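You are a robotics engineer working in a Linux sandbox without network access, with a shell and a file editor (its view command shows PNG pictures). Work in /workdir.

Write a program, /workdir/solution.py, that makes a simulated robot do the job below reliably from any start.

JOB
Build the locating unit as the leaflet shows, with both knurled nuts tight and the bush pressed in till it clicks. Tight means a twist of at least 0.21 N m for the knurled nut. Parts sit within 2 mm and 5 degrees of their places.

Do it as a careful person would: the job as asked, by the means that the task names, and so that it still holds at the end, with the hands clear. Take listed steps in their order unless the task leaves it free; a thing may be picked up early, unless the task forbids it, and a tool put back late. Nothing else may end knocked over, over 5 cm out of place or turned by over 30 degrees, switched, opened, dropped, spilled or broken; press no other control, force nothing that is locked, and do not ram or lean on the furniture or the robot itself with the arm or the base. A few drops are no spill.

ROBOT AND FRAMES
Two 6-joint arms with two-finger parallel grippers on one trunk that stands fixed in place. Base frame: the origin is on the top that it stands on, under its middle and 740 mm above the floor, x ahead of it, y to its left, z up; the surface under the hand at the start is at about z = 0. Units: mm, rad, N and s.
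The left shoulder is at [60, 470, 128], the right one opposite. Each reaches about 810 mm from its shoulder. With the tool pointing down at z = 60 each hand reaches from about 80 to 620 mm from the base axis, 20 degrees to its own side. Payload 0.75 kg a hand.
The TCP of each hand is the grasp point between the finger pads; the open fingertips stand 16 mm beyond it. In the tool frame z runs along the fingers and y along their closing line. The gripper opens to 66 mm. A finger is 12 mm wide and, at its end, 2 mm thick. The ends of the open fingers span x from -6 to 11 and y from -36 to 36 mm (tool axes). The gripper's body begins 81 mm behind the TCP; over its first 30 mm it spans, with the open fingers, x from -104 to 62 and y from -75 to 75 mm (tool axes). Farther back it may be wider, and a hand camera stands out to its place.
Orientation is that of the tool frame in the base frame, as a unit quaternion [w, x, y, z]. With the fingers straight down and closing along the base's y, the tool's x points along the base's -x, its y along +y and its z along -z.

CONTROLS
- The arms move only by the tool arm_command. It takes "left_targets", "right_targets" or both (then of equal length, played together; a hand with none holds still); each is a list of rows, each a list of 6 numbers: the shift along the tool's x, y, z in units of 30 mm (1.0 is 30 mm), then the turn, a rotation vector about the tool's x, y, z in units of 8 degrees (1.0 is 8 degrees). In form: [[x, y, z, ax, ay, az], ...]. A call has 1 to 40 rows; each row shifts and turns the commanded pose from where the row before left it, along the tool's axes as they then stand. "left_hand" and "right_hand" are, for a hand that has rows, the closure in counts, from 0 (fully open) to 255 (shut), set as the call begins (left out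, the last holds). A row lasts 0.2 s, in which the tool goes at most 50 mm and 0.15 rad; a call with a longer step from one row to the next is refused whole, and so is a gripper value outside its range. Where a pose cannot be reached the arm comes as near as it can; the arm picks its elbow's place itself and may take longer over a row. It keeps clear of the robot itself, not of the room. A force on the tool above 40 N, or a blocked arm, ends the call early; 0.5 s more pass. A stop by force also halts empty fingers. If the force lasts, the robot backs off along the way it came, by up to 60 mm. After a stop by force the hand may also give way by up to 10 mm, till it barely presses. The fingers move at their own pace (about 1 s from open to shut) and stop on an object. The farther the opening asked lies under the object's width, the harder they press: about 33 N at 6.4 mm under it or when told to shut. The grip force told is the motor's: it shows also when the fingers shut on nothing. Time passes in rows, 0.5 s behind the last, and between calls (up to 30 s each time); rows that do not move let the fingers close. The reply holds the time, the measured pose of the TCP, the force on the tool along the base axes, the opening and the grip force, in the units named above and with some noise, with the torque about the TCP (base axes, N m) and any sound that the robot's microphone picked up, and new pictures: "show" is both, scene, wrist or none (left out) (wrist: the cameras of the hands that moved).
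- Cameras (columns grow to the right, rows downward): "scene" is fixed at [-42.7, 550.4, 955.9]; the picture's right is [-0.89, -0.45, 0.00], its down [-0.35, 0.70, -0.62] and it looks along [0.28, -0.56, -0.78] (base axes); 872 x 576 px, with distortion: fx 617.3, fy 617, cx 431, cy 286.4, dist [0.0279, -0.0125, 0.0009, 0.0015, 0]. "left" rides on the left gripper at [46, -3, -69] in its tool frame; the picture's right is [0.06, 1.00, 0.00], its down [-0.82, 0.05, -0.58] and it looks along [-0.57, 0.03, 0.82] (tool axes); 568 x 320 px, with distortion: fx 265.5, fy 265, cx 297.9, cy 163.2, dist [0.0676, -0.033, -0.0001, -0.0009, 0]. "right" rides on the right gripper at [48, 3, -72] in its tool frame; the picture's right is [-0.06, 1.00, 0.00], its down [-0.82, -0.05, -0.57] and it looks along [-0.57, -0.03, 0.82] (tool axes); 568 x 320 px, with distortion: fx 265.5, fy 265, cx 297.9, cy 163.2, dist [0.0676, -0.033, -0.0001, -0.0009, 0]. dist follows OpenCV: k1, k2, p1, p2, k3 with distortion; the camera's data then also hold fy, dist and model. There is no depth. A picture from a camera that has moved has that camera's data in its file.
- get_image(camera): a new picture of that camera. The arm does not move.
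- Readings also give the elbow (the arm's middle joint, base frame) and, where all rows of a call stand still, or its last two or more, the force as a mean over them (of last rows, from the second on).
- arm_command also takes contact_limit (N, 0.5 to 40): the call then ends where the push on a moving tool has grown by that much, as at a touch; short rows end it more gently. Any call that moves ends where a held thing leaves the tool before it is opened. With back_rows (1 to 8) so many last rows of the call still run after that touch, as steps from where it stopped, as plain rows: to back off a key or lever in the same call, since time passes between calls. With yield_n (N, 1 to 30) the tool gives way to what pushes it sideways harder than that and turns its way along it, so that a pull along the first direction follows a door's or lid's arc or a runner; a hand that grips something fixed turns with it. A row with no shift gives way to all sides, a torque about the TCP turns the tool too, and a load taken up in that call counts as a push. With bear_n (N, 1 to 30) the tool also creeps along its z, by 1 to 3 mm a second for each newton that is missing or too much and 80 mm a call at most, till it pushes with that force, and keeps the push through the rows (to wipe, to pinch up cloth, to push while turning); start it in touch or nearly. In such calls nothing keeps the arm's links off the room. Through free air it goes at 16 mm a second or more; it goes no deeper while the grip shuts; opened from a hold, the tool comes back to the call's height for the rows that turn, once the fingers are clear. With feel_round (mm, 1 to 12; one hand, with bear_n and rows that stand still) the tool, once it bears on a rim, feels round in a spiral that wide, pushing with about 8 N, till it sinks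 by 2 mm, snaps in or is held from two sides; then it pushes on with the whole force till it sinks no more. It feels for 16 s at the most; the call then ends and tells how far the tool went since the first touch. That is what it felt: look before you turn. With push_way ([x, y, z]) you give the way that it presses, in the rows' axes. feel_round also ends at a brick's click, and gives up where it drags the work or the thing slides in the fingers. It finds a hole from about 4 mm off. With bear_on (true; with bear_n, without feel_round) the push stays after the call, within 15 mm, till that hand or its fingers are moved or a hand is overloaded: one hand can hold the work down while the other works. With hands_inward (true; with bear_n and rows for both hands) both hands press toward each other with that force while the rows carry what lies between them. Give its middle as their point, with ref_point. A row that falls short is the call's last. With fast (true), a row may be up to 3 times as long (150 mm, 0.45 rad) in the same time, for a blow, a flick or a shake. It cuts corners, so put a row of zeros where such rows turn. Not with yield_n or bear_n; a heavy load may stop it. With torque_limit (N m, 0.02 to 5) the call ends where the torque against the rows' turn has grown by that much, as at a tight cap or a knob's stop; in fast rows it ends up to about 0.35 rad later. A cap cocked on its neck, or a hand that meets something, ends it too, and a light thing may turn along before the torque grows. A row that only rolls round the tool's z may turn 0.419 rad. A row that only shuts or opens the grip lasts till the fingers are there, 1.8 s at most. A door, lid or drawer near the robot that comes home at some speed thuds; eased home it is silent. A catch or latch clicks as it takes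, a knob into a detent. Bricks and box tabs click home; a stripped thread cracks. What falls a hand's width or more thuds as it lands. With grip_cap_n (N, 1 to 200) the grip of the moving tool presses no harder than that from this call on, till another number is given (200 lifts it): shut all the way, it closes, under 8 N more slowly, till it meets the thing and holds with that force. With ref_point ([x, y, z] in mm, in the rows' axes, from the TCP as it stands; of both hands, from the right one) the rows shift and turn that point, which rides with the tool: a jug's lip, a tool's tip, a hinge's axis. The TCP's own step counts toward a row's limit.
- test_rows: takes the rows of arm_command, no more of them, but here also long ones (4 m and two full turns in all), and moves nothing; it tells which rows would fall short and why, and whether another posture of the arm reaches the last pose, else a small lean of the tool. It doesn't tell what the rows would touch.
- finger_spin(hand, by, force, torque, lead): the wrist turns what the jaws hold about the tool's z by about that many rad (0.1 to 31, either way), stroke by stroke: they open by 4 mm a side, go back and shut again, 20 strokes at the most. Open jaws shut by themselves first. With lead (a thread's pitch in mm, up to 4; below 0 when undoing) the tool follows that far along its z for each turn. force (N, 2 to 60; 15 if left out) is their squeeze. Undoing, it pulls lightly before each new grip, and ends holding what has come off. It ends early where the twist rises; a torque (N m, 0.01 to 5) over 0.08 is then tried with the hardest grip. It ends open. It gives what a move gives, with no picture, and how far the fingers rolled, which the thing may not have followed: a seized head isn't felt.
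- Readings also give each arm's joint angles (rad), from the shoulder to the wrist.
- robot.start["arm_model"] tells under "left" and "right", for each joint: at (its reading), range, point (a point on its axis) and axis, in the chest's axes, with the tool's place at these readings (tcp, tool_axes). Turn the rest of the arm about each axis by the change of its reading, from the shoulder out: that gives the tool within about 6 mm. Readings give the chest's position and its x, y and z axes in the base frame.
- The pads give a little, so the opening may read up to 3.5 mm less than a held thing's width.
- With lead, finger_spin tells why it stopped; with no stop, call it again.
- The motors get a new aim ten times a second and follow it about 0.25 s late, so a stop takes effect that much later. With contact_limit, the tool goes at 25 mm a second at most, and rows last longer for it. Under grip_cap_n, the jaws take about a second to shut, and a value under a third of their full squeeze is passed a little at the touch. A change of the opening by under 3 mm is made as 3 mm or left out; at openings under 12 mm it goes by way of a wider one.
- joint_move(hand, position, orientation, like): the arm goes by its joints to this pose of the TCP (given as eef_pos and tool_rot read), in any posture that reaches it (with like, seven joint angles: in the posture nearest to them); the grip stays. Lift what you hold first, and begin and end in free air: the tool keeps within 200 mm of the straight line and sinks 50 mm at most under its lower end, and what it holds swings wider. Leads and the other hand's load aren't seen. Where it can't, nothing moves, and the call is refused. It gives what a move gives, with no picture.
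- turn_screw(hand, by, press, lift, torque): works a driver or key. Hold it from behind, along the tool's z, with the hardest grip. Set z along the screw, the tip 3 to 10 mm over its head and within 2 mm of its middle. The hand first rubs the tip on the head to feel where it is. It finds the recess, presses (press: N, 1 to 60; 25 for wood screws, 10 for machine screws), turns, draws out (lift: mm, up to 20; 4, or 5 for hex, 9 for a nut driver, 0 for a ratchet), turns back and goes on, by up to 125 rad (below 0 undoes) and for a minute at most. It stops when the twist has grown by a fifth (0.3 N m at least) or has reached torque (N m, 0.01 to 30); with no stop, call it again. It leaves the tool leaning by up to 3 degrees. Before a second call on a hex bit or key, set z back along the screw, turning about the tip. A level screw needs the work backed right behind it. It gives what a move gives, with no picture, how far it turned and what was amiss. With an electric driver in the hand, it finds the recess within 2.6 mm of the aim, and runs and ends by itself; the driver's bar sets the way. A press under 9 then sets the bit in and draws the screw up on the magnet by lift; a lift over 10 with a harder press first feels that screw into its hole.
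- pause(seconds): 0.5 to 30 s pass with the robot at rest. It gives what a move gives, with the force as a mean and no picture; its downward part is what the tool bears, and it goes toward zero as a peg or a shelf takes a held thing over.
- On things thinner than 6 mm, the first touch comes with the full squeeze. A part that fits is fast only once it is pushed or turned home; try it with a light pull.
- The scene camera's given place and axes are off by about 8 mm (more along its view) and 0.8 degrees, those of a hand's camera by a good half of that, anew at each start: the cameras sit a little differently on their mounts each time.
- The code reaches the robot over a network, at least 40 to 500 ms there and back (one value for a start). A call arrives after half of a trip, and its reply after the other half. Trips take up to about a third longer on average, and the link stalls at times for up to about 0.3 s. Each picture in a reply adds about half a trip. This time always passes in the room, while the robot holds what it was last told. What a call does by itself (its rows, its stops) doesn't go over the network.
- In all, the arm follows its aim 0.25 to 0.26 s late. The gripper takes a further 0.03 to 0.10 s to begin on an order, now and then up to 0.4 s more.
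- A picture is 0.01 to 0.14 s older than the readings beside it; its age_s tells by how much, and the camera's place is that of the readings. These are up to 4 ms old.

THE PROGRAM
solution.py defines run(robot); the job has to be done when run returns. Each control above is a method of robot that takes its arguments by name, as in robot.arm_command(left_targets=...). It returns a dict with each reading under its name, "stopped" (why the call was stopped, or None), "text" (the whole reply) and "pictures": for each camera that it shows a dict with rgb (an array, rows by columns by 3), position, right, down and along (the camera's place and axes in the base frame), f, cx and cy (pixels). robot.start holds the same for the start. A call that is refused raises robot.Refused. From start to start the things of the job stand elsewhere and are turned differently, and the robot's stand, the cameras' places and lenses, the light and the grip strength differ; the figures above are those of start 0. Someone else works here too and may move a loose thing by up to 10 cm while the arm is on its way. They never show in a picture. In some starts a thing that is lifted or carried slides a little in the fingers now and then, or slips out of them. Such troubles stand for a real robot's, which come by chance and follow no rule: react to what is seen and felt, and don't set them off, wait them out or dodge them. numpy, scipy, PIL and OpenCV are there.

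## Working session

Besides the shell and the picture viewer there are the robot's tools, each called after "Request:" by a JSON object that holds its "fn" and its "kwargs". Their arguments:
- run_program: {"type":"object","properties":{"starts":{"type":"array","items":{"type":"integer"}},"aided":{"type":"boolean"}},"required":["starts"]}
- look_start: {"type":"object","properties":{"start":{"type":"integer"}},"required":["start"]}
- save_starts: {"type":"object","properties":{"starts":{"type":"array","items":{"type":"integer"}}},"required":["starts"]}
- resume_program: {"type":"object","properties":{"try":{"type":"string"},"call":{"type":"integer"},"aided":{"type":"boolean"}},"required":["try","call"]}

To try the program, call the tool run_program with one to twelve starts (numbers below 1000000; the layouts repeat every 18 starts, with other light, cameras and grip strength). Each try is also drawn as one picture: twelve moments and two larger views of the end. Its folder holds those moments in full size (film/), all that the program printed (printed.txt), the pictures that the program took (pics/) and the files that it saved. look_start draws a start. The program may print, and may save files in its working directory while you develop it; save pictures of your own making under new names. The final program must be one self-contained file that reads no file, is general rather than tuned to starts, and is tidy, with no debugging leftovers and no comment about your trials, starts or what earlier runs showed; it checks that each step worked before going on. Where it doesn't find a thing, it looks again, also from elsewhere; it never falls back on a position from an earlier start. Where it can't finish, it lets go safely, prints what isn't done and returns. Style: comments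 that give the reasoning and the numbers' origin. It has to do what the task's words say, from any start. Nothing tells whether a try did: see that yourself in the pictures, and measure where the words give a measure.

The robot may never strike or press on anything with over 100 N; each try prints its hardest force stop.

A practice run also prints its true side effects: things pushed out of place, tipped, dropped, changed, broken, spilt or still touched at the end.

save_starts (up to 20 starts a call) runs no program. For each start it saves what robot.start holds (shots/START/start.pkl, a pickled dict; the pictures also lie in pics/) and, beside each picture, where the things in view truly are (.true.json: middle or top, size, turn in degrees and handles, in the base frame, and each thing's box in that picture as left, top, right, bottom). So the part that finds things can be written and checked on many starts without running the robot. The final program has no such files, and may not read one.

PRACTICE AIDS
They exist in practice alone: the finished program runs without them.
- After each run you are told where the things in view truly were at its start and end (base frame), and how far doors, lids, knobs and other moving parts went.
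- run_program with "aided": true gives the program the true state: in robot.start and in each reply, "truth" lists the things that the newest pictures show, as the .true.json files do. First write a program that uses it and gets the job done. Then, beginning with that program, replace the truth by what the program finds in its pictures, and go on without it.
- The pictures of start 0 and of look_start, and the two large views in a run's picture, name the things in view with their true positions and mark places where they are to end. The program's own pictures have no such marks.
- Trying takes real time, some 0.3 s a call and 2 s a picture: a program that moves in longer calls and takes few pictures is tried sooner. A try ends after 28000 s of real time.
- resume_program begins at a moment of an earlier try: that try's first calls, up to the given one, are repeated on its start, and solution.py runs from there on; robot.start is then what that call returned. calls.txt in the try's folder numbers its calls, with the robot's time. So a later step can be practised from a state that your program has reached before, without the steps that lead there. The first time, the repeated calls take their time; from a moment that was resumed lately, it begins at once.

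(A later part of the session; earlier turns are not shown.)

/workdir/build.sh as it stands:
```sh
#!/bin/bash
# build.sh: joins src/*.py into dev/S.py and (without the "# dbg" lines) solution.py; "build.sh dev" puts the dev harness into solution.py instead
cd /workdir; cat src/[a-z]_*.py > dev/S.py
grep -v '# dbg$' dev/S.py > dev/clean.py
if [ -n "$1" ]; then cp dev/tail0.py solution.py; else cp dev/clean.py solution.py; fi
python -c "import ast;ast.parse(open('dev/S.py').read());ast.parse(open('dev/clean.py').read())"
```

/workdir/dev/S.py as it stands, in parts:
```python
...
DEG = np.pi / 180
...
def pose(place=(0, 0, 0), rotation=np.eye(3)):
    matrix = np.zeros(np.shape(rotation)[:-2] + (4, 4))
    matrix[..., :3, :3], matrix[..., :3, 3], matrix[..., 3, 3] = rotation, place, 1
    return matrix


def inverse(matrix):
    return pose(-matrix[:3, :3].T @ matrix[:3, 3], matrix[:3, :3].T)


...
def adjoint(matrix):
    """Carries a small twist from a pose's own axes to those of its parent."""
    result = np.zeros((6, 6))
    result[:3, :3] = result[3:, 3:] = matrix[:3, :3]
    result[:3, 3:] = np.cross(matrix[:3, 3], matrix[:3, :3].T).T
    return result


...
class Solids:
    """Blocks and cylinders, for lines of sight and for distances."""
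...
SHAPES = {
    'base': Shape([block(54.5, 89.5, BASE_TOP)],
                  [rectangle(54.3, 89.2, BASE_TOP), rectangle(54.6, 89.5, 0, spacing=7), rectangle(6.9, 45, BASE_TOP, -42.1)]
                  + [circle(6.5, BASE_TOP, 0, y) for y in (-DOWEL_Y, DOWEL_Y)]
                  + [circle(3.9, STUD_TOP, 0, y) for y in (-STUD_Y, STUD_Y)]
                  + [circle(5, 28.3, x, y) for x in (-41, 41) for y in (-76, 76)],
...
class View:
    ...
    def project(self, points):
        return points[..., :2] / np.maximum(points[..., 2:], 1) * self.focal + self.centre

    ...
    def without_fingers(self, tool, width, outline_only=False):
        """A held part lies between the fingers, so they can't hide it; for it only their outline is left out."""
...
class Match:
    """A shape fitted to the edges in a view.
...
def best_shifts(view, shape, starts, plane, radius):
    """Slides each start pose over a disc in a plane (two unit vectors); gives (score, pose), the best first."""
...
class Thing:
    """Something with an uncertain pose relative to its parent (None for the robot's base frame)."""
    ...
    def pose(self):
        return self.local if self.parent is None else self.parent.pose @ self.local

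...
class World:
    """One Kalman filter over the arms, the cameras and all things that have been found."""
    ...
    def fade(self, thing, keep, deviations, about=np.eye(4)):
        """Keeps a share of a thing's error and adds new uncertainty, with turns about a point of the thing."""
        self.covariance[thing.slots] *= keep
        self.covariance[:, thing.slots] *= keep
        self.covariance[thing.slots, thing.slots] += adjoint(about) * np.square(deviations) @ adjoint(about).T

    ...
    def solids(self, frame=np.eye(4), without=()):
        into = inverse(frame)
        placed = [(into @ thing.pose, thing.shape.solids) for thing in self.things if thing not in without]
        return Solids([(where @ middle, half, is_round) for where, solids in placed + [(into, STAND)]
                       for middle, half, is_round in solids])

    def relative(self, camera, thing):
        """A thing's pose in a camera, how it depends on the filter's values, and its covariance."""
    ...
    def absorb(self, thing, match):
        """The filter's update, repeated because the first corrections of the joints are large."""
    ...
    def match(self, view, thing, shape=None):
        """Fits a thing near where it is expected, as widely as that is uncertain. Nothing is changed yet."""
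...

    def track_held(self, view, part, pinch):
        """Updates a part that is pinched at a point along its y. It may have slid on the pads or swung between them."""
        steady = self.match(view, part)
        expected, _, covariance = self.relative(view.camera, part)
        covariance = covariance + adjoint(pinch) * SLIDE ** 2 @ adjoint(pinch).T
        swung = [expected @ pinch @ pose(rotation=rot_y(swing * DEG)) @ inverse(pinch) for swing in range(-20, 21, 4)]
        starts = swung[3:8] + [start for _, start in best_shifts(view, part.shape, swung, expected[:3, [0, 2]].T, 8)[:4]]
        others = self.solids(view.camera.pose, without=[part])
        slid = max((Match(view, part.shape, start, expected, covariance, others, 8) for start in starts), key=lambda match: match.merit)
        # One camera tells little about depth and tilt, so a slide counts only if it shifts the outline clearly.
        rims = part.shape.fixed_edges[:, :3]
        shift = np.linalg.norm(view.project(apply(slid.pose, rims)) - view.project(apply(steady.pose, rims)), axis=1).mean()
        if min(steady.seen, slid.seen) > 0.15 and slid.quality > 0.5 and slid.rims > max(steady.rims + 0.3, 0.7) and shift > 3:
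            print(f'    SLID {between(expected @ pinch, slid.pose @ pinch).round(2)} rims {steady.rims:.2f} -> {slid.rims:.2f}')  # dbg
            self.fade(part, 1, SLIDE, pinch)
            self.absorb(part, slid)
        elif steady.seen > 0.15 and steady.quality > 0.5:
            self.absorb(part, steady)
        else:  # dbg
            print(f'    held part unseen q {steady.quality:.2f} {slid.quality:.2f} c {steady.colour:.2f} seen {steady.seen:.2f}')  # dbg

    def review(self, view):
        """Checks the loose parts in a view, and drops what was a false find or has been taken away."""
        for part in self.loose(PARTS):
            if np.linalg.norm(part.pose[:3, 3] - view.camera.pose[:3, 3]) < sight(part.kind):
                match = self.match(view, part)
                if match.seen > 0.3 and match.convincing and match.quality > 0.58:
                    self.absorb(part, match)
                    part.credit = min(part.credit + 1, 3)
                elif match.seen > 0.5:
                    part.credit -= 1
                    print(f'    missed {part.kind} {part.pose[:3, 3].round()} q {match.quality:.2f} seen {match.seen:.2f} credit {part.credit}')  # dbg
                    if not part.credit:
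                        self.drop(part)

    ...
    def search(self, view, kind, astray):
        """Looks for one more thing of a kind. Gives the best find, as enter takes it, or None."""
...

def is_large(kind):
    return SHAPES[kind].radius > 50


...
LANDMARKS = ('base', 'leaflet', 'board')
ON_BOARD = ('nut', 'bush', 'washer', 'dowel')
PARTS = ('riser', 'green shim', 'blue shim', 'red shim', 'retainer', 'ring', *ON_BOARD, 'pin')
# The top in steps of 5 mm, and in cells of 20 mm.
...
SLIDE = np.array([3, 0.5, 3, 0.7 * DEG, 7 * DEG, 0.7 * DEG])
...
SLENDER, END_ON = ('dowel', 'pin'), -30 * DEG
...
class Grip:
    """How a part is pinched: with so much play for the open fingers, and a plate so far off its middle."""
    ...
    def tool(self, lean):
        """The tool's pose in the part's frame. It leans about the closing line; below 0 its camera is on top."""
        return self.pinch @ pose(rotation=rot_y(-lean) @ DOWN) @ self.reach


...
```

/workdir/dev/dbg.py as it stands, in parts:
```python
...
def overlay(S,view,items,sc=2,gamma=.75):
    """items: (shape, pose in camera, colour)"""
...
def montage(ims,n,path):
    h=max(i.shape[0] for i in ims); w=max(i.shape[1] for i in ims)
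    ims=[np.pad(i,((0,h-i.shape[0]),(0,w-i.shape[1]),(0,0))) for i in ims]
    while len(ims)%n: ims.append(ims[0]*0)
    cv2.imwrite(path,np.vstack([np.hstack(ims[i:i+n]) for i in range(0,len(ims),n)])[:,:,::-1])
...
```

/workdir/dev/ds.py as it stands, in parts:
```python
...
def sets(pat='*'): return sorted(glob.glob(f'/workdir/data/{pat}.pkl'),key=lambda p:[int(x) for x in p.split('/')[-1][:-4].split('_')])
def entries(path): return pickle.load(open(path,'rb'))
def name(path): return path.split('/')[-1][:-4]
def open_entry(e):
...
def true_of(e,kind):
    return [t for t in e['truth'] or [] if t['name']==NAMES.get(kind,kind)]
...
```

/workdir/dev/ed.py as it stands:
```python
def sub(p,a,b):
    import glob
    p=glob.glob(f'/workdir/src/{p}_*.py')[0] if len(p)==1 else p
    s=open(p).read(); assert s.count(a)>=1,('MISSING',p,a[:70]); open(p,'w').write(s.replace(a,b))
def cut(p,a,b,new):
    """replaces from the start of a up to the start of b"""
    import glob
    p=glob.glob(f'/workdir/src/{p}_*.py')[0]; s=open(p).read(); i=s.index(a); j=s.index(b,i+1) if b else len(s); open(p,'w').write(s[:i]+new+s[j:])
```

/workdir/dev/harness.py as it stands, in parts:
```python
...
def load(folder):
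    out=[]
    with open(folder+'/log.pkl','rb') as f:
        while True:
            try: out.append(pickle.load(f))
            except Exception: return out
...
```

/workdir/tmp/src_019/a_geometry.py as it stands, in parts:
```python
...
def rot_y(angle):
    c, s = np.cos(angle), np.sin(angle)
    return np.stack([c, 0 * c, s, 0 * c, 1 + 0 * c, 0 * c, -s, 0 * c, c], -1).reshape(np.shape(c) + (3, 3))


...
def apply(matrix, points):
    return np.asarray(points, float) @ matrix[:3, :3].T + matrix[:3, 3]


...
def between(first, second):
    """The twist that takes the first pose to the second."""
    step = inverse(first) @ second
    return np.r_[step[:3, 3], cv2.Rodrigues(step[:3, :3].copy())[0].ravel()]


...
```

View /workdir/tmp/a.png

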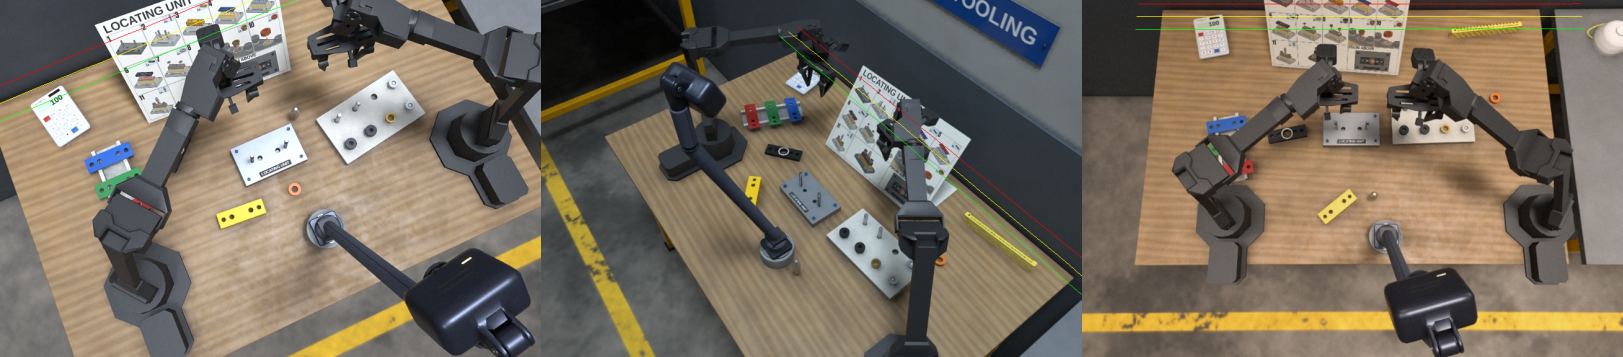

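```bash
cd /workdir && python - <<'E'
import glob,re,collections
C=collections.Counter(); 
for f in sorted(glob.glob('runs/01[678]_start*/verbose.txt')):
    kind=None; out=[]
    for l in open(f):
        m=re.search(r'== checkpoint (.*)',l)
        if m:
            if out and kind in('pin','dowel') and any('peck' in x or 'unseen' in x or 'SLID' in x for x in out): print(f[5:-12],kind,' '.join(out)[:420])
            kind=m.group(1); out=[]; C[kind,'n']+=1; continue
        for key in ('unseen','SLID','pecked','wiggled,'):
            if key in l: C[kind,key]+=1
        if 'unseen' in l: out.append('[unseen '+' '.join(l.split('unseen')[1].split()[1:3])+']')
        elif 'SLID' in l: out.append('SLID'+re.search(r'\[[^\]]*\] rims',l[12:]).group(0)[:-5].replace('  ',' '))
        elif 'pecked' in l: out.append('peck'+l.split('lag')[1].strip())
        elif 'lowered' in l: out.append('L'+l.split('to')[1].split(',')[0].strip()+':'+l.split('lag')[1].split(',')[0].strip())
        elif 'over the seat' in l: out.append('o')
        elif 'end:' in l: out.append('END')
print(sorted(C.items(),key=str))
E
cat src/f_plan.py
```

```text
016_start1 dowel [unseen 0.00 0.00] SLID[-1.26 0.18 0.68 0.04 0.17 0. ] o o o L19.0:5.23 [unseen 0.23 0.84] END o L19.0:5.07 [unseen 0.31 0.79] END [unseen 0.37 0.74] o o SLID[ 2.24 -0.46 -1.54 -0.03 -0.09 -0. ] o o L19.0:-0.60 L9.0:0.23 L2.5:1.33 END
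016_start1 dowel SLID[ 1.69 0.14 0.02 -0.  0.03 0. ] o o L19.0:-1.00 L9.0:-0.76 L2.5:0.81 [unseen 0.00 0.00] END
016_start10 dowel o o L19.0:1.64 L9.0:1.87 L2.5:1.99 [unseen 0.00 0.92] END
016_start11 dowel o o L19.0:-2.59 L9.0:-0.09 L2.5:4.52 [unseen 0.00 0.50] END o L19.0:0.50 L9.0:0.59 L2.5:4.48 [unseen 0.00 0.00] END o o L19.0:-0.01 L9.0:1.20 L2.5:4.56 [unseen 0.00 0.00] END o o o L19.0:2.49 L9.0:2.12 L2.5:4.78 [unseen 0.00 0.00] END SLID[ 2.59 -0.36 -1.78 -0.02 -0.14 0. ] o o o o L19.0:-5.05 L9.0:-2.56 L2.5:1.54 END
016_start14 dowel o o L19.0:-3.67 L9.0:-1.50 L2.5:3.42 [unseen 0.00 1.00] END
016_start15 dowel [unseen 0.34 0.61] o o o L19.0:4.22 L9.0:2.65 L2.5:2.47 END
016_start16 pin SLID[-0.7  0.03 -8.97 0.  0.  0. ] o o L87.0:-0.59 L77.0:0.42 L67.0:-0.87 L63.5:1.24 END
016_start17 dowel o o o L19.0:0.21 L9.0:0.05 L2.5:0.67 [unseen 0.00 0.00] END
016_start2 dowel o o L19.0:0.64 L9.0:-0.35 L2.5:0.15 SLID[ 1.35 0.27 -2.11 -0.  -0.08 -0. ] END o o o L19.0:0.76 L9.0:1.38 L2.5:1.29 END
016_start5 dowel o o L19.0:6.82 END o L19.0:0.49 L9.0:-0.01 L2.5:3.37 [unseen 0.39 0.71] END [unseen 0.39 0.83] o SLID[-0.49 0.03 -0.47 0.  0.01 -0. ] o o L19.0:6.92 SLID[ 0.38 -0.1  0.08 -0.  -0.05 -0. ] END [unseen 0.33 0.86] o o L19.0:6.41 L9.0:2.02 L2.5:5.60 END
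016_start5 dowel SLID[-0.92 -0.06 -0.08 -0.01 0.08 0. ] SLID[ 1.67 -0.11 -2.31 -0.  -0.07 -0. ] o o L19.0:-0.07 L9.0:0.35 L2.5:-0.09 END
016_start6 dowel o o o o o L19.0:2.66 L9.0:4.38 L2.5:3.99 [unseen 0.00 0.00] END
016_start6 dowel o L19.0:-0.57 L9.0:-1.17 L2.5:0.63 [unseen 1.00 0.95] END
016_start9 dowel o L19.0:-0.45 L9.0:0.02 L2.5:1.24 [unseen 0.00 0.00] END
017_start24 dowel [unseen 0.39 0.87] o L19.0:-2.28 L9.0:-1.88 L2.5:0.64 SLID[ 0.57 1.24 1.74 -0.01 -0.11 -0. ] END SLID[-1.07 -1.07 -0.94 0.02 0.07 -0. ] o o L19.0:-0.26 L9.0:0.63 L2.5:1.84 [unseen 0.00 0.00] END
017_start24 dowel o o L19.0:2.01 L9.0:1.71 L2.5:2.02 [unseen 0.00 0.00] END
017_start27 dowel o L19.0:0.77 L9.0:0.84 L2.5:1.06 SLID[ 2.04 -0.03 -1.37 0.  -0.18 -0. ] END o SLID[-2.26 0.77 0.42 0.02 0.13 0. ] o o o L19.0:1.70 L9.0:-0.14 L2.5:0.24 [unseen 0.00 0.00] END
017_start27 dowel SLID[-0.02 0.11 -2.17 0.02 0.12 -0. ] SLID[ 0.74 -0.33 0.44 -0.02 -0.1 -0. ] o o o o o L19.0:-2.57 L9.0:0.33 L4.0:-0.76 END
017_start27 pin o o L87.0:-1.58 L77.0:1.57 L67.0:11.16 L63.5:2.07 SLID[-5.43 -0.35 -3.59 -0.01 0.09 0. ] END SLID[ 5.06 0.3  3.94 -0.  -0.12 -0. ] o o o o o L87.0:5.01 END o o o o L87.0:4.72 L77.0:14.73 END o o o L87.0:4.83 END o o o L87.0:5.47 SLID[-0.28 0.04 0.91 -0.01 0.08 0. ] END o o L87.0:5.73 SLID[ 0.23 -0.  0.16 -0.  0.1  0. ] END o o o L87.0:5.42 SLID[0.17 0.01 0.36 0.  0.13 0. ] END o o L87.0:6.31 END o o L87.0:4.85 [unsee
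017_start31 dowel SLID[ 0.21 0.13 -7.11 -0.01 -0.03 0. ] o o o L19.0:0.18 L9.0:-0.55 L2.5:3.41 END
017_start32 dowel SLID[ 0.99 0.4 -3.95 0.01 0.1  0. ] SLID[-0.54 -0.58 2.94 -0.01 -0.09 -0. ] o o o o o L19.0:0.30 L9.0:0.93 L2.5:0.43 END
018_start20 dowel o o o L19.0:3.22 L9.0:3.72 peck3.48 L2.5:4.39 END
018_start24 dowel o o o L19.0:3.87 peck3.34 L9.0:1.94 L2.5:2.24 END
018_start29 dowel [unseen 0.45 0.66] o o o o L19.0:1.61 L9.0:3.74 peck4.47 peck0.02 L2.5:0.64 END
018_start29 pin o o o o o L87.0:5.74 peck5.89 peck1.52 L77.0:2.83 L67.0:5.24 L63.5:3.66 END
018_start30 dowel o o o o L19.0:4.69 peck5.32 peck2.70 L9.0:4.41 peck2.62 L2.5:4.43 END
018_start33 pin o SLID[ 1.01 0.68 -0.35 0.02 -0.03 0. ] o o L87.0:1.35 L77.0:-2.51 L67.0:-1.60 L63.5:1.86 END
[(('blue shim', 'SLID'), 1), (('blue shim', 'n'), 29), (('bush', 'SLID'), 2), (('bush', 'n'), 19), (('bush', 'pecked'), 2), (('bush', 'unseen'), 1), (('bush', 'wiggled,'), 19), (('dowel', 'SLID'), 30), (('dowel', 'n'), 69), (('dowel', 'pecked'), 7), (('dowel', 'unseen'), 41), (('dowel', 'wiggled,'), 56), (('end', 'n'), 17), (('nut', 'n'), 52), (('pin', 'SLID'), 12), (('pin', 'n'), 17), (('pin', 'pecked'), 2), (('pin', 'unseen'), 1), (('pin', 'wiggled,'), 49), (('red shim', 'n'), 29), (('red shim', 'wiggled,'), 2), (('retainer', 'SLID'), 1), (('retainer', 'n'), 28), (('retainer', 'wiggled,'), 1), (('ring', 'n'), 18), (('riser', 'SLID'), 5), (('riser', 'n'), 30), (('riser', 'pecked'), 63), (('riser', 'wiggled,'), 30), (('washer', 'n'), 56), (('washer', 'wiggled,'), 12)]
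# ---------------------------------------------------------------------------------------------- choosing a grasp

# For each part: the width that the fingers close on, the height on the part where they touch, and how far
# their tips reach past that point.
GRIPS = {
    'dowel': (12, 55, 8), 'riser': (40, 23, 8), 'blue shim': (40, 2.5, 4), 'red shim': (40, 1.5, 4),
    'retainer': (40, 8, 5), 'washer': (26, 2, 4), 'nut': (30, 13, 9.5), 'bush': (28, 15.5, 3.5),
    'ring': (34, 7, 4.5), 'pin': (22.6, 46, 8),
}
# The same for a part that lies on its side, where the top would stop the fingertips, and for one upside down.
SIDE_GRIPS = {**GRIPS, 'dowel': (12, 53, 3), 'pin': (22.6, 46, 7), 'nut': (30, 13.5, 6)}
FLIPPED_GRIPS = {'nut': (30, 12, 6), 'bush': (22.6, 6, 4)}
STROKE = 2.8    # a nut is spun by rolling the wrist from minus this to plus this
LEANS = np.arange(-90, 91, 5) * DEG
RELAY = 4.5    # setting a part down on the way costs as much as leaning by 35 degrees at both ends
# The camera looks along a slender part that is held at this lean, and then sees least of where its foot is.
SLENDER, END_ON = ('dowel', 'pin'), -30 * DEG
PLAY = 16    # the fingers open this much wider than a part, where there is room


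class Grip:
    """How a part is pinched: with so much play for the open fingers, and a plate so far off its middle."""

    def __init__(self, kind, upness=1.0, play=PLAY, shift=0):
        flipped = upness < -0.5
        self.kind, (self.width, height, past) = kind, (GRIPS if upness > 0.5 else FLIPPED_GRIPS if flipped else SIDE_GRIPS)[kind]
        self.opening, self.pinch = self.width + play, pose((shift, 0, height), DOWN if flipped else np.eye(3))
        self.cost = (PLAY - play) / 5 + abs(shift) / (20 if 'shim' in kind else 6)
        # The pads' middle is 2 mm off the tool's axis, but a nut has to lie on that axis to be spun.
        self.reach = pose((0 if kind == 'nut' else -2, 0, past - 16))

    def tool(self, lean):
        """The tool's pose in the part's frame. It leans about the closing line; below 0 its camera is on top."""
        return self.pinch @ pose(rotation=rot_y(-lean) @ DOWN) @ self.reach


def grips_for(part):
    """Shims are light enough to be taken by an end; their shifts keep the fingers off the rails."""
    shifts = (0, 15, -15, 49, -49) if 'shim' in part.kind else (0, 20, -20) if part.shape.deck else (0,)
    grips = [Grip(part.kind, part.shape.own[2, 2], play, shift) for shift in shifts for play in (PLAY, 9)]
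    return sorted(grips, key=lambda grip: grip.cost)


class Holds:
    """The ways in which an arm can hold a part at a pose and lift it by rise: a table of costs by lean and turn.

    The fingers need so much room when the part is raised by clear. With a roll, the wrist should be near it.
    """

    def __init__(self, arm, grip, where, solids, rise=45, clear=5, least_room=3, roll=None):
        self.arm, self.grip, self.where, self.solids = arm, grip, where, solids
        self.rise, self.clear, self.least_room, self.roll = rise, clear, least_room, roll
        self.turns, self.known = np.arange(0, 2 * np.pi, SHAPES[grip.kind].period or 10 * DEG), {}

    @cached_property
    def tools(self):
        return self.where @ pose(rotation=rot_z(self.turns)) @ self.grip.tool(LEANS)[:, None]

    @cached_property
    def costs(self):
        low, high = (self.arm.reading_for(raised(self.tools, up)) for up in (0, self.rise))
        margin = np.minimum(ease(self.arm.hand, low), ease(self.arm.hand, high))
        tilt = np.arccos(np.clip(-self.tools[..., 2, 2], -1, 1)) / DEG
        # Leaning with the camera low gives a flat view, which tells least about where things are.
        costs = tilt / np.where(self.tools[..., 2, 0] < 0, 15, 30) + 0.5 * abs(low[..., 3])
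        costs += 4 * np.maximum(0, 0.25 - margin) + 5 * np.maximum(0, BENT + 0.1 - high[..., 2])
        costs += 0.1 * abs(low[..., 5]) if self.roll is None else abs(low[..., 5] - self.roll) + np.where(LEANS, np.inf, 0)[:, None]
        if self.grip.kind in SLENDER:
            costs += 1.3 * np.maximum(0, 1 - ((LEANS[:, None] - END_ON) / (22 * DEG)) ** 2)
        for tool in self.arm.tried:
            # The trace is over 2.75 for orientations within 29 degrees of each other.
            alike = (self.tools[..., :3, :3] * tool[:3, :3]).sum((-1, -2)) > 2.75
            costs += 1.5 * alike * (np.linalg.norm(self.tools[..., :3, 3] - tool[:3, 3], axis=-1) < 12)
        # The fingers close level, unless a plate lies aslant and leaves no choice.
        level = abs(self.tools[..., 2, 1]) < (0.6 if SHAPES[self.grip.kind].period else 0.15)
        return np.where((margin > 0) & level & (tilt < 66), costs, np.inf)

    @cached_property
    def bounds(self):
        return self.costs.min(1)

    def best(self, index):
        """(cost, turn) of the best hold at one lean, now with the room around the hand and the camera's view."""
        if index not in self.known:
            rims = SHAPES[self.grip.kind].fixed_edges[:, :3]
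            foot, best = apply(raised(self.where, self.rise - 15), rims[rims[:, 2] < rims[:, 2].min() + 1]), (np.inf, None)
            for k in np.argsort(self.costs[index]):
                cost, tool = self.costs[index, k], self.tools[index, k]
                if cost >= best[0]:
                    break
                room = self.arm.room(raised(tool, self.clear), self.grip.opening, self.solids)
                if room > self.least_room and self.arm.admits(tool):
                    # The part's foot should be in sight as it enters or leaves its seat.
                    hidden = self.solids.hide(foot, apply(raised(tool, self.rise - 15), self.arm.camera.local[:3, 3]))
                    best = min(best, (cost + max(0, 10 - room) / 4 + 2 * hidden.mean(), self.turns[k]))
            self.known[index] = best
        return self.known[index]


class Plan:
    """Carries a part to a place in one grasp: the lean, and the turn about the part's axis at both ends."""

    def __init__(self, cost=np.inf, arm=None, grip=None, place=None, lean=0.0, take_turn=0.0, put_turn=0.0):
        self.cost, self.arm, self.grip, self.place = cost, arm, grip, place
        self.lean, self.take_turn, self.put_turn = lean, take_turn, put_turn


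def carry(takes, puts, extra, best):
    """The cheapest plan, given each arm's holds at the start and at the place, an extra cost and a plan to beat."""
    for take, put in zip(takes, puts):
        if extra >= best.cost or extra + take.bounds.min() >= best.cost:
            continue
        for index in np.argsort(take.bounds + put.bounds):
            if extra + take.bounds[index] + put.bounds[index] >= best.cost:
                break
            cost = extra + put.best(index)[0]
            if cost + take.bounds[index] < best.cost and cost + take.best(index)[0] < best.cost:
                best = Plan(cost + take.best(index)[0], take.arm, take.grip, put.where, LEANS[index], take.best(index)[1], put.best(index)[1])
    return best


def free_spots(world, part, near, room=28):
    """Places on the bare top with room for a part and the fingers around it, the nearest and roomiest first."""
    spots = GRID[::5, ::5].reshape(-1, 3)
    bare = 5 * cv2.distanceTransform(cv2.medianBlur(world.bare.astype(np.uint8), 3), cv2.DIST_L2, 3)[::5, ::5].ravel().clip(0, 99)
    free = np.minimum(world.solids(without=[part]).distance(spots + (0, 0, 5)), bare + 8) - part.shape.radius
    off_turrets = np.min([np.linalg.norm((spots - SHOULDER[hand])[:, :2], axis=1) for hand in HANDS], axis=0) > 250
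    order = np.argsort(np.linalg.norm(spots - near, axis=1) - 2 * np.minimum(free, 60))
    return spots[order][(off_turrets & (free > room))[order]]


def plan_for(world, arms, part, place, depth, least_room):
    """The best way to a seat that lies so deep under its entry. It may lead to a spot where a hand takes it on."""
    solids, roll, best = world.solids(without=[part]), -STROKE if part.kind == 'nut' else None, Plan()

    def holds(grip, where, **options):
        return [Holds(arm, grip, where, solids, **options) for arm in arms]

    def seats(grip):
        return holds(grip, place, rise=depth + 19, clear=np.clip(depth - 5, 5, 9), least_room=2, roll=roll)

    takes = {grip: holds(grip, part.pose @ part.shape.own, least_room=least_room) for grip in grips_for(part)}
    if not any(take.best(index)[0] < np.inf for each in takes.values() for take in each for index in np.argsort(take.bounds)):
        return best
    for grip, take in takes.items():
        best = carry(take, seats(grip), grip.cost, best)
    spots, again = free_spots(world, part, place[:3, 3])[:80], [Grip(part.kind, play=play) for play in (PLAY, 9)]
    ends = {grip: seats(grip) for grip in again}
    for spot in spots:
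        halt, onward = pose(spot, place[:3, :3]), Plan(best.cost - RELAY - 0.7)
        for grip, end in ends.items():
            onward = carry(holds(grip, halt), end, grip.cost, onward)
        for grip, take in takes.items() if onward.arm else ():
            best = carry(take, holds(grip, halt), grip.cost + RELAY + onward.cost, best)
    # What can't be set upright in one grasp is first laid on its side, somewhere and somehow that it can, with room to roll.
    if not best.arm and isinstance(part.shape, Toppled):
        side = Grip(part.kind, 0)
        for spot in [*free_spots(world, part, place[:3, 3], 60)[:30], *spots[:20]]:
            if best.arm and np.linalg.norm(spot - best.place[:3, 3]) > 80:
                break
            upright = holds(side, pose(spot))
            for turn in np.arange(8) * np.pi / 4:
                halt = pose(spot, rot_z(turn)) @ TOPPLED[part.kind][0].own
                onward = carry(holds(side, halt), upright, 0, Plan(best.cost - 0.7))
                for grip, take in takes.items() if onward.arm else ():
                    best = carry(take, holds(grip, halt), grip.cost + onward.cost, best)
    return best
```

```bash
cd /workdir && export OMP_NUM_THREADS=1 OPENBLAS_NUM_THREADS=1; export PYTHONPATH=$PYTHONPATH:/workdir/dev; cat dev/ds.py; sed -n 1,60p dev/mkdata.py; cat dev/dbg.py | head -60; ls data
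```

```text
"""dataset of views: for e in entries(run,start): W,arm,view=open_entry(e)"""
import sys,pickle,types,glob; sys.path.insert(0,'/workdir/dev')
import S, numpy as np, cv2
from dbg import *
cv2.setNumThreads(1)
def sets(pat='*'): return sorted(glob.glob(f'/workdir/data/{pat}.pkl'),key=lambda p:[int(x) for x in p.split('/')[-1][:-4].split('_')])
def entries(path): return pickle.load(open(path,'rb'))
def name(path): return path.split('/')[-1][:-4]
def open_entry(e):
    s=pickle.loads(e['before']); W=s['world']
    for t in W.things: t.shape=S.SHAPES.get(t.kind,S.Shape()) if t.shape is None else S.KEPT['dowel','board'][0] if t.shape=='kept' else (lambda sh:S.ON_WOOD.get(sh,sh) if t.pose[2,3]<10 else sh)(S.TOPPLED[t.kind][t.shape])
    for k,v in S.World().__dict__.items(): W.__dict__.setdefault(k,v)
    for t in W.things:
        for k,v in S.Thing().__dict__.items(): t.__dict__.setdefault(k,v)
    arm=types.SimpleNamespace(**s['arms'][e['hand']])
    view=W.view(dict(e['pic'],rgb=cv2.imdecode(e['pic']['rgb'],1)),arm.camera); view=view.without_fingers(S.inverse(arm.camera.local),arm.width)
    return W,arm,view
def true_of(e,kind):
    return [t for t in e['truth'] or [] if t['name']==NAMES.get(kind,kind)]
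def true_pose(t): return S.pose((*t['centre'][:2],t['foot_top_z'][0]),S.rot_z(t['yaw']*S.DEG))
"""mkdata.py RUN start[:last call] ..: replays a run with its own code and cfg; keeps each view with the world before and after it"""
import sys,importlib.util,pickle,copy,traceback,os; sys.path.insert(0,'/workdir/dev')
RUN=sys.argv[1]
def load(name,path):
    spec=importlib.util.spec_from_file_location(name,path); m=importlib.util.module_from_spec(spec); sys.modules[name]=m; spec.loader.exec_module(m); return m
S=load('S',f'/workdir/runs/{RUN}_S.py'); cfg=load('cfg',f'/workdir/runs/{RUN}_cfg.py')
import harness as H, numpy as np, cv2
S.print=H.print=lambda *a,**k:None
def code(t):
    if isinstance(t.shape,S.Toppled): return 0 if t.kind=='dowel' else S.TOPPLED[t.kind].index(t.shape)
    return 'kept' if t.kind=='dowel' and t.shape is not S.SHAPES['dowel'] else None
def snap(job):
    W=job.world; keep={id(t):t.shape for t in W.things}
    for t in W.things: t.shape=code(t)
    b=pickle.dumps(dict(world=W,arms={a.hand:dict(camera=a.camera,tool=a.tool,joints=a.joints,held=a.held if a.held in W.things else None,width=a.width,pinch=a.grip and a.grip.pinch) for a in job.arms}))
    for t in W.things: t.shape=keep[id(t)]
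    return b
D=[]; view=S.Arm._view
def _view(s,r):
    if H.G['n']>LAST[0]: raise SystemExit('cut')
    p=r['pictures'][s.hand]; st=[f.name for f in traceback.extract_stack() if f.name in('overlook','calibrate','survey','confirm','take','insert','set_down','tighten','check_seat','withdraw','fetch','recover')]
    D.append(dict(n=H.G['n'],hand=s.hand,pic=dict(p,rgb=cv2.imencode('.png',p['rgb'])[1]),before=snap(J[0]),truth=r.get('truth'),phase='/'.join(st),step=next((x.kind for x in J[0].steps if not x.done),None)))
    return view(s,r)
S.Arm._view=_view
def after():
    if D and 'after' not in D[-1]: D[-1]['after']=dict(camera=J[0].arms[D[-1]['hand']=='right'].camera.pose,things=[(t.kind,t.pose,None if t.parent is None else t.parent.kind or 'tool') for t in J[0].world.things if t.kind])
H.flush_view=after
for a in sys.argv[2:]:
    st,*last=a.split(':'); LAST=[int(last[0]) if last else 9999]; H.G['start']=int(st)
    D.clear(); H.G['n']=0; R=H.Replay(H.load(f'/workdir/runs/{RUN}_start{st}'))
    if cfg.DROPS(int(st)): R=cfg.Dropper(H,R,cfg.DROPS(int(st)))
    J=[S.Job(R)]; H.G['job']=J[0]
    try:
        J[0].prepare()
        for step in J[0].steps: J[0].do(step)
    except (SystemExit,S.Trouble,S.Stuck) as e: print(st,e,H.G['n'])
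    after(); pickle.dump(D,open(f'/workdir/data/{RUN}_{st}.pkl','wb')); print(st,len(D),flush=True)
import numpy as np, cv2, pickle, json
np.set_printoptions(precision=2, suppress=True, linewidth=200)
def overlay(S,view,items,sc=2,gamma=.75):
    """items: (shape, pose in camera, colour)"""
    im=((np.clip(view.image,0,255)/255)**gamma*255); im[view.valid==0]*=(1,.7,1)
    im=cv2.resize(im.astype(np.uint8),None,fx=sc,fy=sc,interpolation=cv2.INTER_CUBIC)
    for it in items:
        shape,M,col=it[:3]
        E=shape.edges(S.inverse(M)[:3,3]); P=S.apply(M,E[:,:3]); ok=view.shows(P)
        if len(it)>3 and it[3] is not None: ok&=~it[3].hide(P,np.zeros(3))
        for u in (view.project(P[ok])+.5)*sc-.5: cv2.circle(im,tuple(int(x) for x in u.round()),0 if sc<3 else 1,col,-1)
    return im
def montage(ims,n,path):
    h=max(i.shape[0] for i in ims); w=max(i.shape[1] for i in ims)
    ims=[np.pad(i,((0,h-i.shape[0]),(0,w-i.shape[1]),(0,0))) for i in ims]
    while len(ims)%n: ims.append(ims[0]*0)
    cv2.imwrite(path,np.vstack([np.hstack(ims[i:i+n]) for i in range(0,len(ims),n)])[:,:,::-1])
def campose(S,p):
    u,_,v=np.linalg.svd(np.array([p['right'],p['down'],p['along']]).T); return S.pose(p['position'],u@v)
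NAMES={'riser':'riser block','retainer':'pin retainer','ring':'rest ring','pin':'bullet nose pin','board':'parts board','nut':'knurled nut','bush':'pin bush','washer':'thick washer'}
def truths(i):
    D={}
    for c in ['scene','left','right']:
        for t in json.load(open(f'/workdir/shots/{i}/pics/000_{c}.true.json'))['things']: D[(t['name'],tuple(t['centre']))]=t
    out={}
    for k in sorted(D): out.setdefault(k[0],[]).append(D[k])
    return out
014_1.pkl
014_10.pkl
014_11.pkl
014_12.pkl
014_13.pkl
014_3.pkl
014_4.pkl
014_5.pkl
014_6.pkl
014_7.pkl
014_8.pkl
014_9.pkl
017_18.pkl
017_19.pkl
017_22.pkl
017_23.pkl
017_24.pkl
017_25.pkl
017_26.pkl
017_27.pkl
017_28.pkl
017_30.pkl
017_31.pkl
017_32.pkl
018_21.pkl
018_28.pkl
018_30.pkl
018_35.pkl
```

```bash
cd /workdir && export OMP_NUM_THREADS=1 OPENBLAS_NUM_THREADS=1; export PYTHONPATH=$PYTHONPATH:/workdir/dev; cat > tmp/sw.py <<'E'
import S,json,cv2,numpy as np,dbg
from S import *
d='runs/019_start47/pics/'
def view(n,hand):
    p=json.load(open(f'{d}{n:03d}_{hand}.json')); p['rgb']=cv2.imread(f'{d}{n:03d}_{hand}.png')[:,:,::-1].copy(); return p
W=World(); ims=[]
for hand,ns,first in (('right',(501,502),8),('left',(517,518,519,534,536,543),11)):
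    cam=Thing(); import glob; f=sorted(glob.glob(d+f'*_{hand}.json'))[1]; W.view(view(int(f.split('/')[-1][:3]),hand),cam)
    ax=np.array([[.06,1,0],[-.82,.05,-.58],[-.57,.03,.82]] if hand=='left' else [[-.06,1,0],[-.82,-.05,-.57],[-.57,-.03,.82]]).T; u,_,v=np.linalg.svd(ax)
    mount=pose((46,-3,-69) if hand=='left' else (48,3,-72),u@v)
    for n in ns:
        v=W.view(view(n,hand),cam).without_fingers(inverse(mount),21.5,True); g=Grip('pin'); res=[]
        cov=np.diag(np.array([1,1,1,.02,.02,.02])**2)+adjoint(g.pinch)*np.array([4,3,4,.02,.1,.02])**2@adjoint(g.pinch).T
        for lean in range(-110,111,10):
            e=inverse(mount)@inverse(g.tool(lean*DEG))
            st=best_shifts(v,SHAPES['pin'],[e],e[:3,[0,2]].T,8)[0]
            m=Match(v,SHAPES['pin'],st[1],e,cov,Solids([]),8); res.append((m.merit,lean,m,st[0]))
        print(n,' '.join(f'{l}:{m.quality:.2f}/{m.rims:.2f}({s:.2f})' for _,l,m,s in sorted(res,key=lambda r:-r[0])[:5]))
        b=max(res,key=lambda r:r[0])[2]; ims.append(dbg.overlay(S,v,[(SHAPES['pin'],b.pose,(0,255,0))],2)[:520,400:780])
dbg.montage(ims,4,'tmp/a.png')
E
python tmp/sw.py
```

```text
501 -20:0.42/0.42(0.10) -50:0.35/0.33(0.09) -10:0.31/0.27(0.13) -100:0.24/0.32(0.14) -60:0.23/0.25(0.14)
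502 50:0.27/0.37(0.09) 40:0.33/0.37(0.12) -10:0.38/0.38(0.10) -90:0.29/0.27(0.08) -30:0.36/0.30(0.23)
517 0:0.76/0.81(0.29) -30:0.50/0.61(0.33) -20:0.49/0.58(0.20) 10:0.42/0.52(0.25) -10:0.50/0.45(0.30)
518 0:0.57/0.59(0.41) -10:0.50/0.48(0.32) -30:0.33/0.54(0.29) 10:0.37/0.46(0.25) 30:0.38/0.42(0.26)
519 0:0.54/0.57(0.39) -30:0.43/0.57(0.27) -10:0.57/0.52(0.34) 100:0.41/0.50(0.27) -40:0.50/0.28(0.31)
534 60:0.84/0.80(0.41) 50:0.85/0.80(0.48) 70:0.84/0.80(0.29) 40:0.51/0.47(0.42) 30:0.48/0.46(0.27)
536 60:0.83/0.77(0.42) 50:0.83/0.77(0.50) 40:0.84/0.78(0.46) 70:0.82/0.77(0.30) 30:0.50/0.52(0.33)
543 70:0.78/0.75(0.32) 50:0.78/0.75(0.47) 60:0.76/0.72(0.41) 40:0.49/0.41(0.43) 30:0.42/0.35(0.26)
```

View /workdir/tmp/a.png

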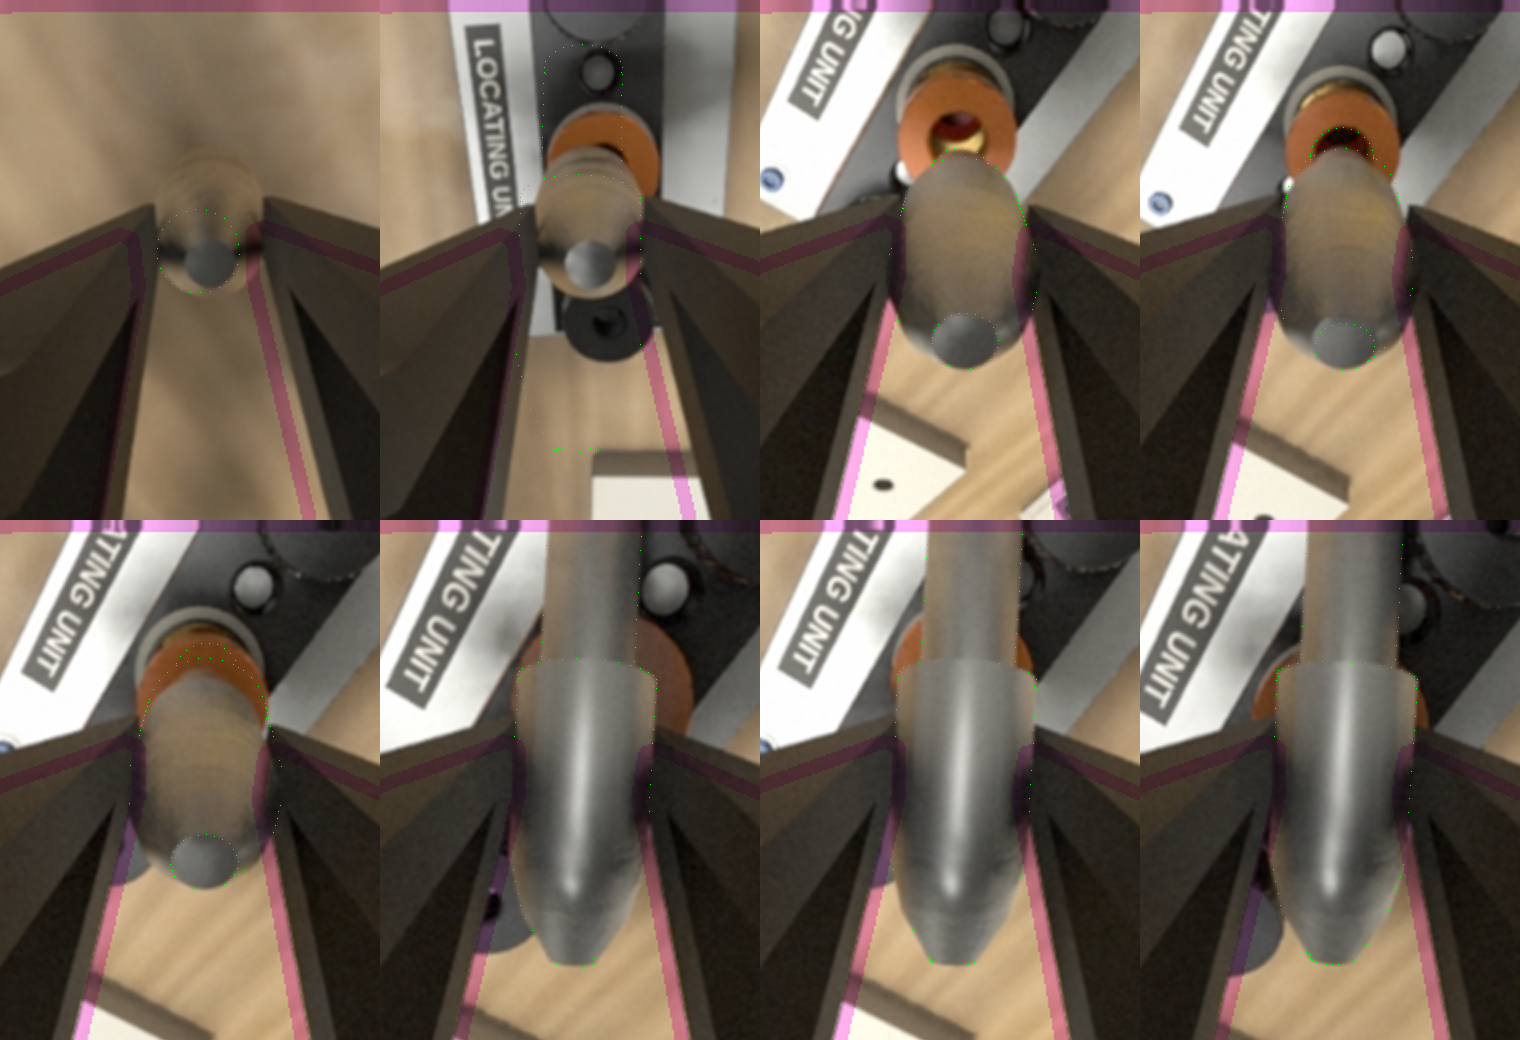

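```bash
cd /workdir && export OMP_NUM_THREADS=1 OPENBLAS_NUM_THREADS=1; export PYTHONPATH=$PYTHONPATH:/workdir/dev; cat dev/ed.py; sed -n 1,30p src/a_geometry.py; cat > tmp/e1.py <<'E'
from ed import *
cut('d','    def track_held(self','    def review(self','''    def track_held(self, view, part, pinch):
        """Updates a part that is pinched at a point along its y. It may have slid on the pads or swung between them."""
        steady = self.match(view, part)
        if steady.seen > 0.15 and steady.rims < 0.7:
            # Only a slender part has the leverage to be swung far.
            fits = [(self._slid(view, part, pinch, swing), swing) for swing in ((0, 40, -40, 80, -80) if part.kind in SLENDER else (0,))]
            slid, swing = max(fits, key=lambda fit: fit[0].merit - 0.1 * (fit[1] != 0))
            # One camera tells little about depth and tilt, so a slide counts only if it shifts the outline clearly.
            rims = part.shape.fixed_edges[:, :3]
            shift = np.linalg.norm(view.project(apply(slid.pose, rims)) - view.project(apply(steady.pose, rims)), axis=1).mean()
            if slid.seen > 0.15 and slid.quality > (0.7 if swing else 0.5) and slid.rims > max(steady.rims + 0.3, 0.7) and shift > 3:
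                print(f'    SLID {swing} {between(inverse(view.camera.pose) @ part.pose @ pinch, slid.pose @ pinch).round(2)} rims {steady.rims:.2f} -> {slid.rims:.2f} q {slid.quality:.2f} seen {slid.seen:.2f}')  # dbg
                part.local = swung(part.local, pinch, swing)
                self.fade(part, 1, SLIDE, pinch)
                return self.absorb(part, slid)
        if steady.seen > 0.15 and steady.quality > 0.5:
            self.absorb(part, steady)
        else:  # dbg
            print(f'    held part unseen q {steady.quality:.2f} c {steady.colour:.2f} seen {steady.seen:.2f}')  # dbg

    def _slid(self, view, part, pinch, swing):
        """The best fit of a held part that has slid by some mm and swung by about so many degrees."""
        expected, _, covariance = self.relative(view.camera, part)
        expected, covariance = swung(expected, pinch, swing), covariance + adjoint(pinch) * SLIDE ** 2 @ adjoint(pinch).T
        starts = [swung(expected, pinch, more) for more in range(-20, 21, 4)]
        starts = starts[3:8] + [start for _, start in best_shifts(view, part.shape, starts, expected[:3, [0, 2]].T, 8)[:4]]
        others = self.solids(view.camera.pose, without=[part])
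        return max((Match(view, part.shape, start, expected, covariance, others, 8) for start in starts), key=lambda match: match.merit)

''')
sub('d','''def is_large(kind):''','''def swung(where, pinch, degrees):
    return where @ pinch @ pose(rotation=rot_y(degrees * DEG)) @ inverse(pinch)


def is_large(kind):''')
sub('d',"""ON_BOARD = ('nut', 'bush', 'washer', 'dowel')
""","""ON_BOARD, SLENDER = ('nut', 'bush', 'washer', 'dowel'), ('dowel', 'pin')
""")
sub('f',"SLENDER, END_ON = ('dowel', 'pin'), -30 * DEG","END_ON = -30 * DEG")
E
python tmp/e1.py && ./build.sh dev && cat > tmp/sw2.py <<'E'
import ds,S,sys,collections,numpy as np,dbg
C=collections.Counter(); ims=[]
for path in ds.sets(sys.argv[1]):
    for e in ds.entries(path):
        if e['step'] not in ('pin','dowel') or not('insert' in e['phase'] or 'take' in e['phase'] or 'set_down' in e['phase']): continue
        W,arm,v=ds.open_entry(e)
        if arm.held is None or arm.pinch is None: continue
        out=[]; S.print=lambda *a:out.append(a[0])
        v=v.without_fingers(S.inverse(arm.camera.local),arm.width,True); W.track_held(v,arm.held,arm.pinch); C[e['step']]+=1
        if out and 'SLID' in out[0]:
            C[e['step'],'slid']+=1
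            if not out[0].strip().startswith('SLID 0'):
                print(ds.name(path),e['n'],e['step'],arm.width,out[0],[(t['centre'],t['tilt']) for t in ds.true_of(e,e['step'])],flush=True)
                ims.append(dbg.overlay(S,v,[(arm.held.shape,S.inverse(v.camera.pose)@arm.held.pose,(0,255,0))],2)[:520,400:780])
print(C)
if ims: dbg.montage(ims[:12],4,f'tmp/a{sys.argv[2]}.png')
E
(python tmp/sw2.py '014*' 1 > tmp/o1.txt 2>&1 &  python tmp/sw2.py '01[78]*' 2 > tmp/o2.txt 2>&1; wait); cat tmp/o1.txt tmp/o2.txt
```

```text
def sub(p,a,b):
    import glob
    p=glob.glob(f'/workdir/src/{p}_*.py')[0] if len(p)==1 else p
    s=open(p).read(); assert s.count(a)>=1,('MISSING',p,a[:70]); open(p,'w').write(s.replace(a,b))
def cut(p,a,b,new):
    """replaces from the start of a up to the start of b"""
    import glob
    p=glob.glob(f'/workdir/src/{p}_*.py')[0]; s=open(p).read(); i=s.index(a); j=s.index(b,i+1) if b else len(s); open(p,'w').write(s[:i]+new+s[j:])
"""Builds the locating unit: dowels, riser, blue and red shim, retainer, washers, nuts, bush, ring, pin.

The arms' readings are off by several degrees while the fits have a few tenths of a millimetre of play, so
everything rests on the cameras. Each thing has a small model whose edges are fitted to the pictures, and one
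Kalman filter holds the poses of all things together with the errors of the joints and of the camera mounts.
Before a part is put in, the part and its seat are measured in the same picture, where those errors cancel.

Units are mm, rad and N. A pose is a 4 x 4 matrix; a twist is a shift followed by a rotation vector.
"""
import copy
import itertools
from contextlib import suppress
from functools import cached_property

import cv2
import numpy as np

DEG = np.pi / 180
HANDS = ('left', 'right')


# ---------------------------------------------------------------------------------------------- rigid motions

def rot_y(angle):
    c, s = np.cos(angle), np.sin(angle)
    return np.stack([c, 0 * c, s, 0 * c, 1 + 0 * c, 0 * c, -s, 0 * c, c], -1).reshape(np.shape(c) + (3, 3))


def rot_z(angle):
    c, s = np.cos(angle), np.sin(angle)
014_9 44 dowel 10.6     SLID -40 [ 7.8   0.76 -7.1   0.04 -0.52  0.01] rims 0.63 -> 0.96 q 0.99 seen 0.68 [([192.0, 126.0, 93.0], 0), ([267.0, -140.0, 38.0], 0)]
Counter({'dowel': 122, 'pin': 12, ('dowel', 'slid'): 1})
017_23 81 dowel 10.6     SLID -40 [ 2.82  0.68 -0.28  0.04 -0.28  0.01] rims 0.39 -> 0.86 q 0.96 seen 0.76 [([327.0, -129.0, 38.0], 0), ([293.0, 121.0, 60.0], 10)]
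Counter({'dowel': 191, 'pin': 114, ('dowel', 'slid'): 15, ('pin', 'slid'): 10})
```

```bash
cd /workdir && python -c "
import cv2,numpy as np
cv2.imwrite('tmp/a.png',np.hstack([cv2.imread('tmp/a1.png')[:,:380],cv2.imread('tmp/a2.png')[:,:380]]))"; grep -n "^\[\(7[0-9]\|8[0-9]\) " runs/017_start23/verbose.txt | cut -c1-170; grep -n "^\[\(4[0-9]\) " runs/014_start9/verbose.txt | cut -c1-170
```

```text
32:[70 299s]     wiggled, lag 6.32
33:[71 300s]     held part unseen q 0.43 0.90 c 0.11 seen 0.41
34:[71 300s]     end: part at [-0.12  1.89 21.59  0.01  0.01 -0.  ]
35:[73 306s]     held part unseen q 0.29 0.77 c 0.16 seen 0.36
36:[73 306s]     over the seat, off by [ 0.85  0.28 -0.68] mm [ 0.21 -0.12  0.12] deg
37:[74 309s]     over the seat, off by [ 0.42 -0.81  0.18] mm [-0.31 -0.09 -0.14] deg
38:[75 312s]     over the seat, off by [-0.77  0.    1.  ] mm [ 0.01  0.1  -0.17] deg
39:[76 314s]     lowered to 19.0, lag 5.29, off [-1.25  0.36] [13.1, 25.0, 5.0]
40:[77 316s]     wiggled, lag 5.08
41:[78 319s]     wiggled, lag 5.29
42:[79 320s]     SLID [-0.09 -0.55 -0.54 -0.04  0.01  0.  ] rims 0.50 -> 1.00
43:[79 320s]     end: part at [-0.89  0.38 20.02 -0.03  0.02  0.  ]
44:[81 326s]     held part unseen q 0.49 0.67 c 0.17 seen 0.44
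45:[81 326s]     over the seat, off by [ 0.55  0.89 -1.45] mm [ 0.01 -0.31 -0.08] deg
46:[82 329s]     over the seat, off by [-0.66 -0.15  1.34] mm [-0.26  0.57 -0.  ] deg
47:[83 331s]     lowered to 19.0, lag 6.39, off [-0.4   1.36] [8.8, 17.0, 1.3]
48:[84 334s]     wiggled, lag 5.37
49:[85 336s]     wiggled, lag 5.07
50:[86 338s]     held part unseen q 0.48 0.88 c 0.24 seen 0.47
51:[86 338s]     end: part at [-0.69  2.17 20.38  0.01  0.01  0.  ]
52:[88 343s]     held part unseen q 0.50 0.86 c 0.18 seen 0.42
53:[88 343s]     over the seat, off by [-0.65 -1.64 -1.29] mm [-0.18  0.12  0.07] deg
54:[89 346s]     held part unseen q 0.33 0.80 c 0.12 seen 0.42
55:[89 346s]     over the seat, off by [0.83 0.86 0.91] mm [ 0.16 -0.21  0.14] deggrep: runs/014_start9/verbose.txt: No such file or directory
```

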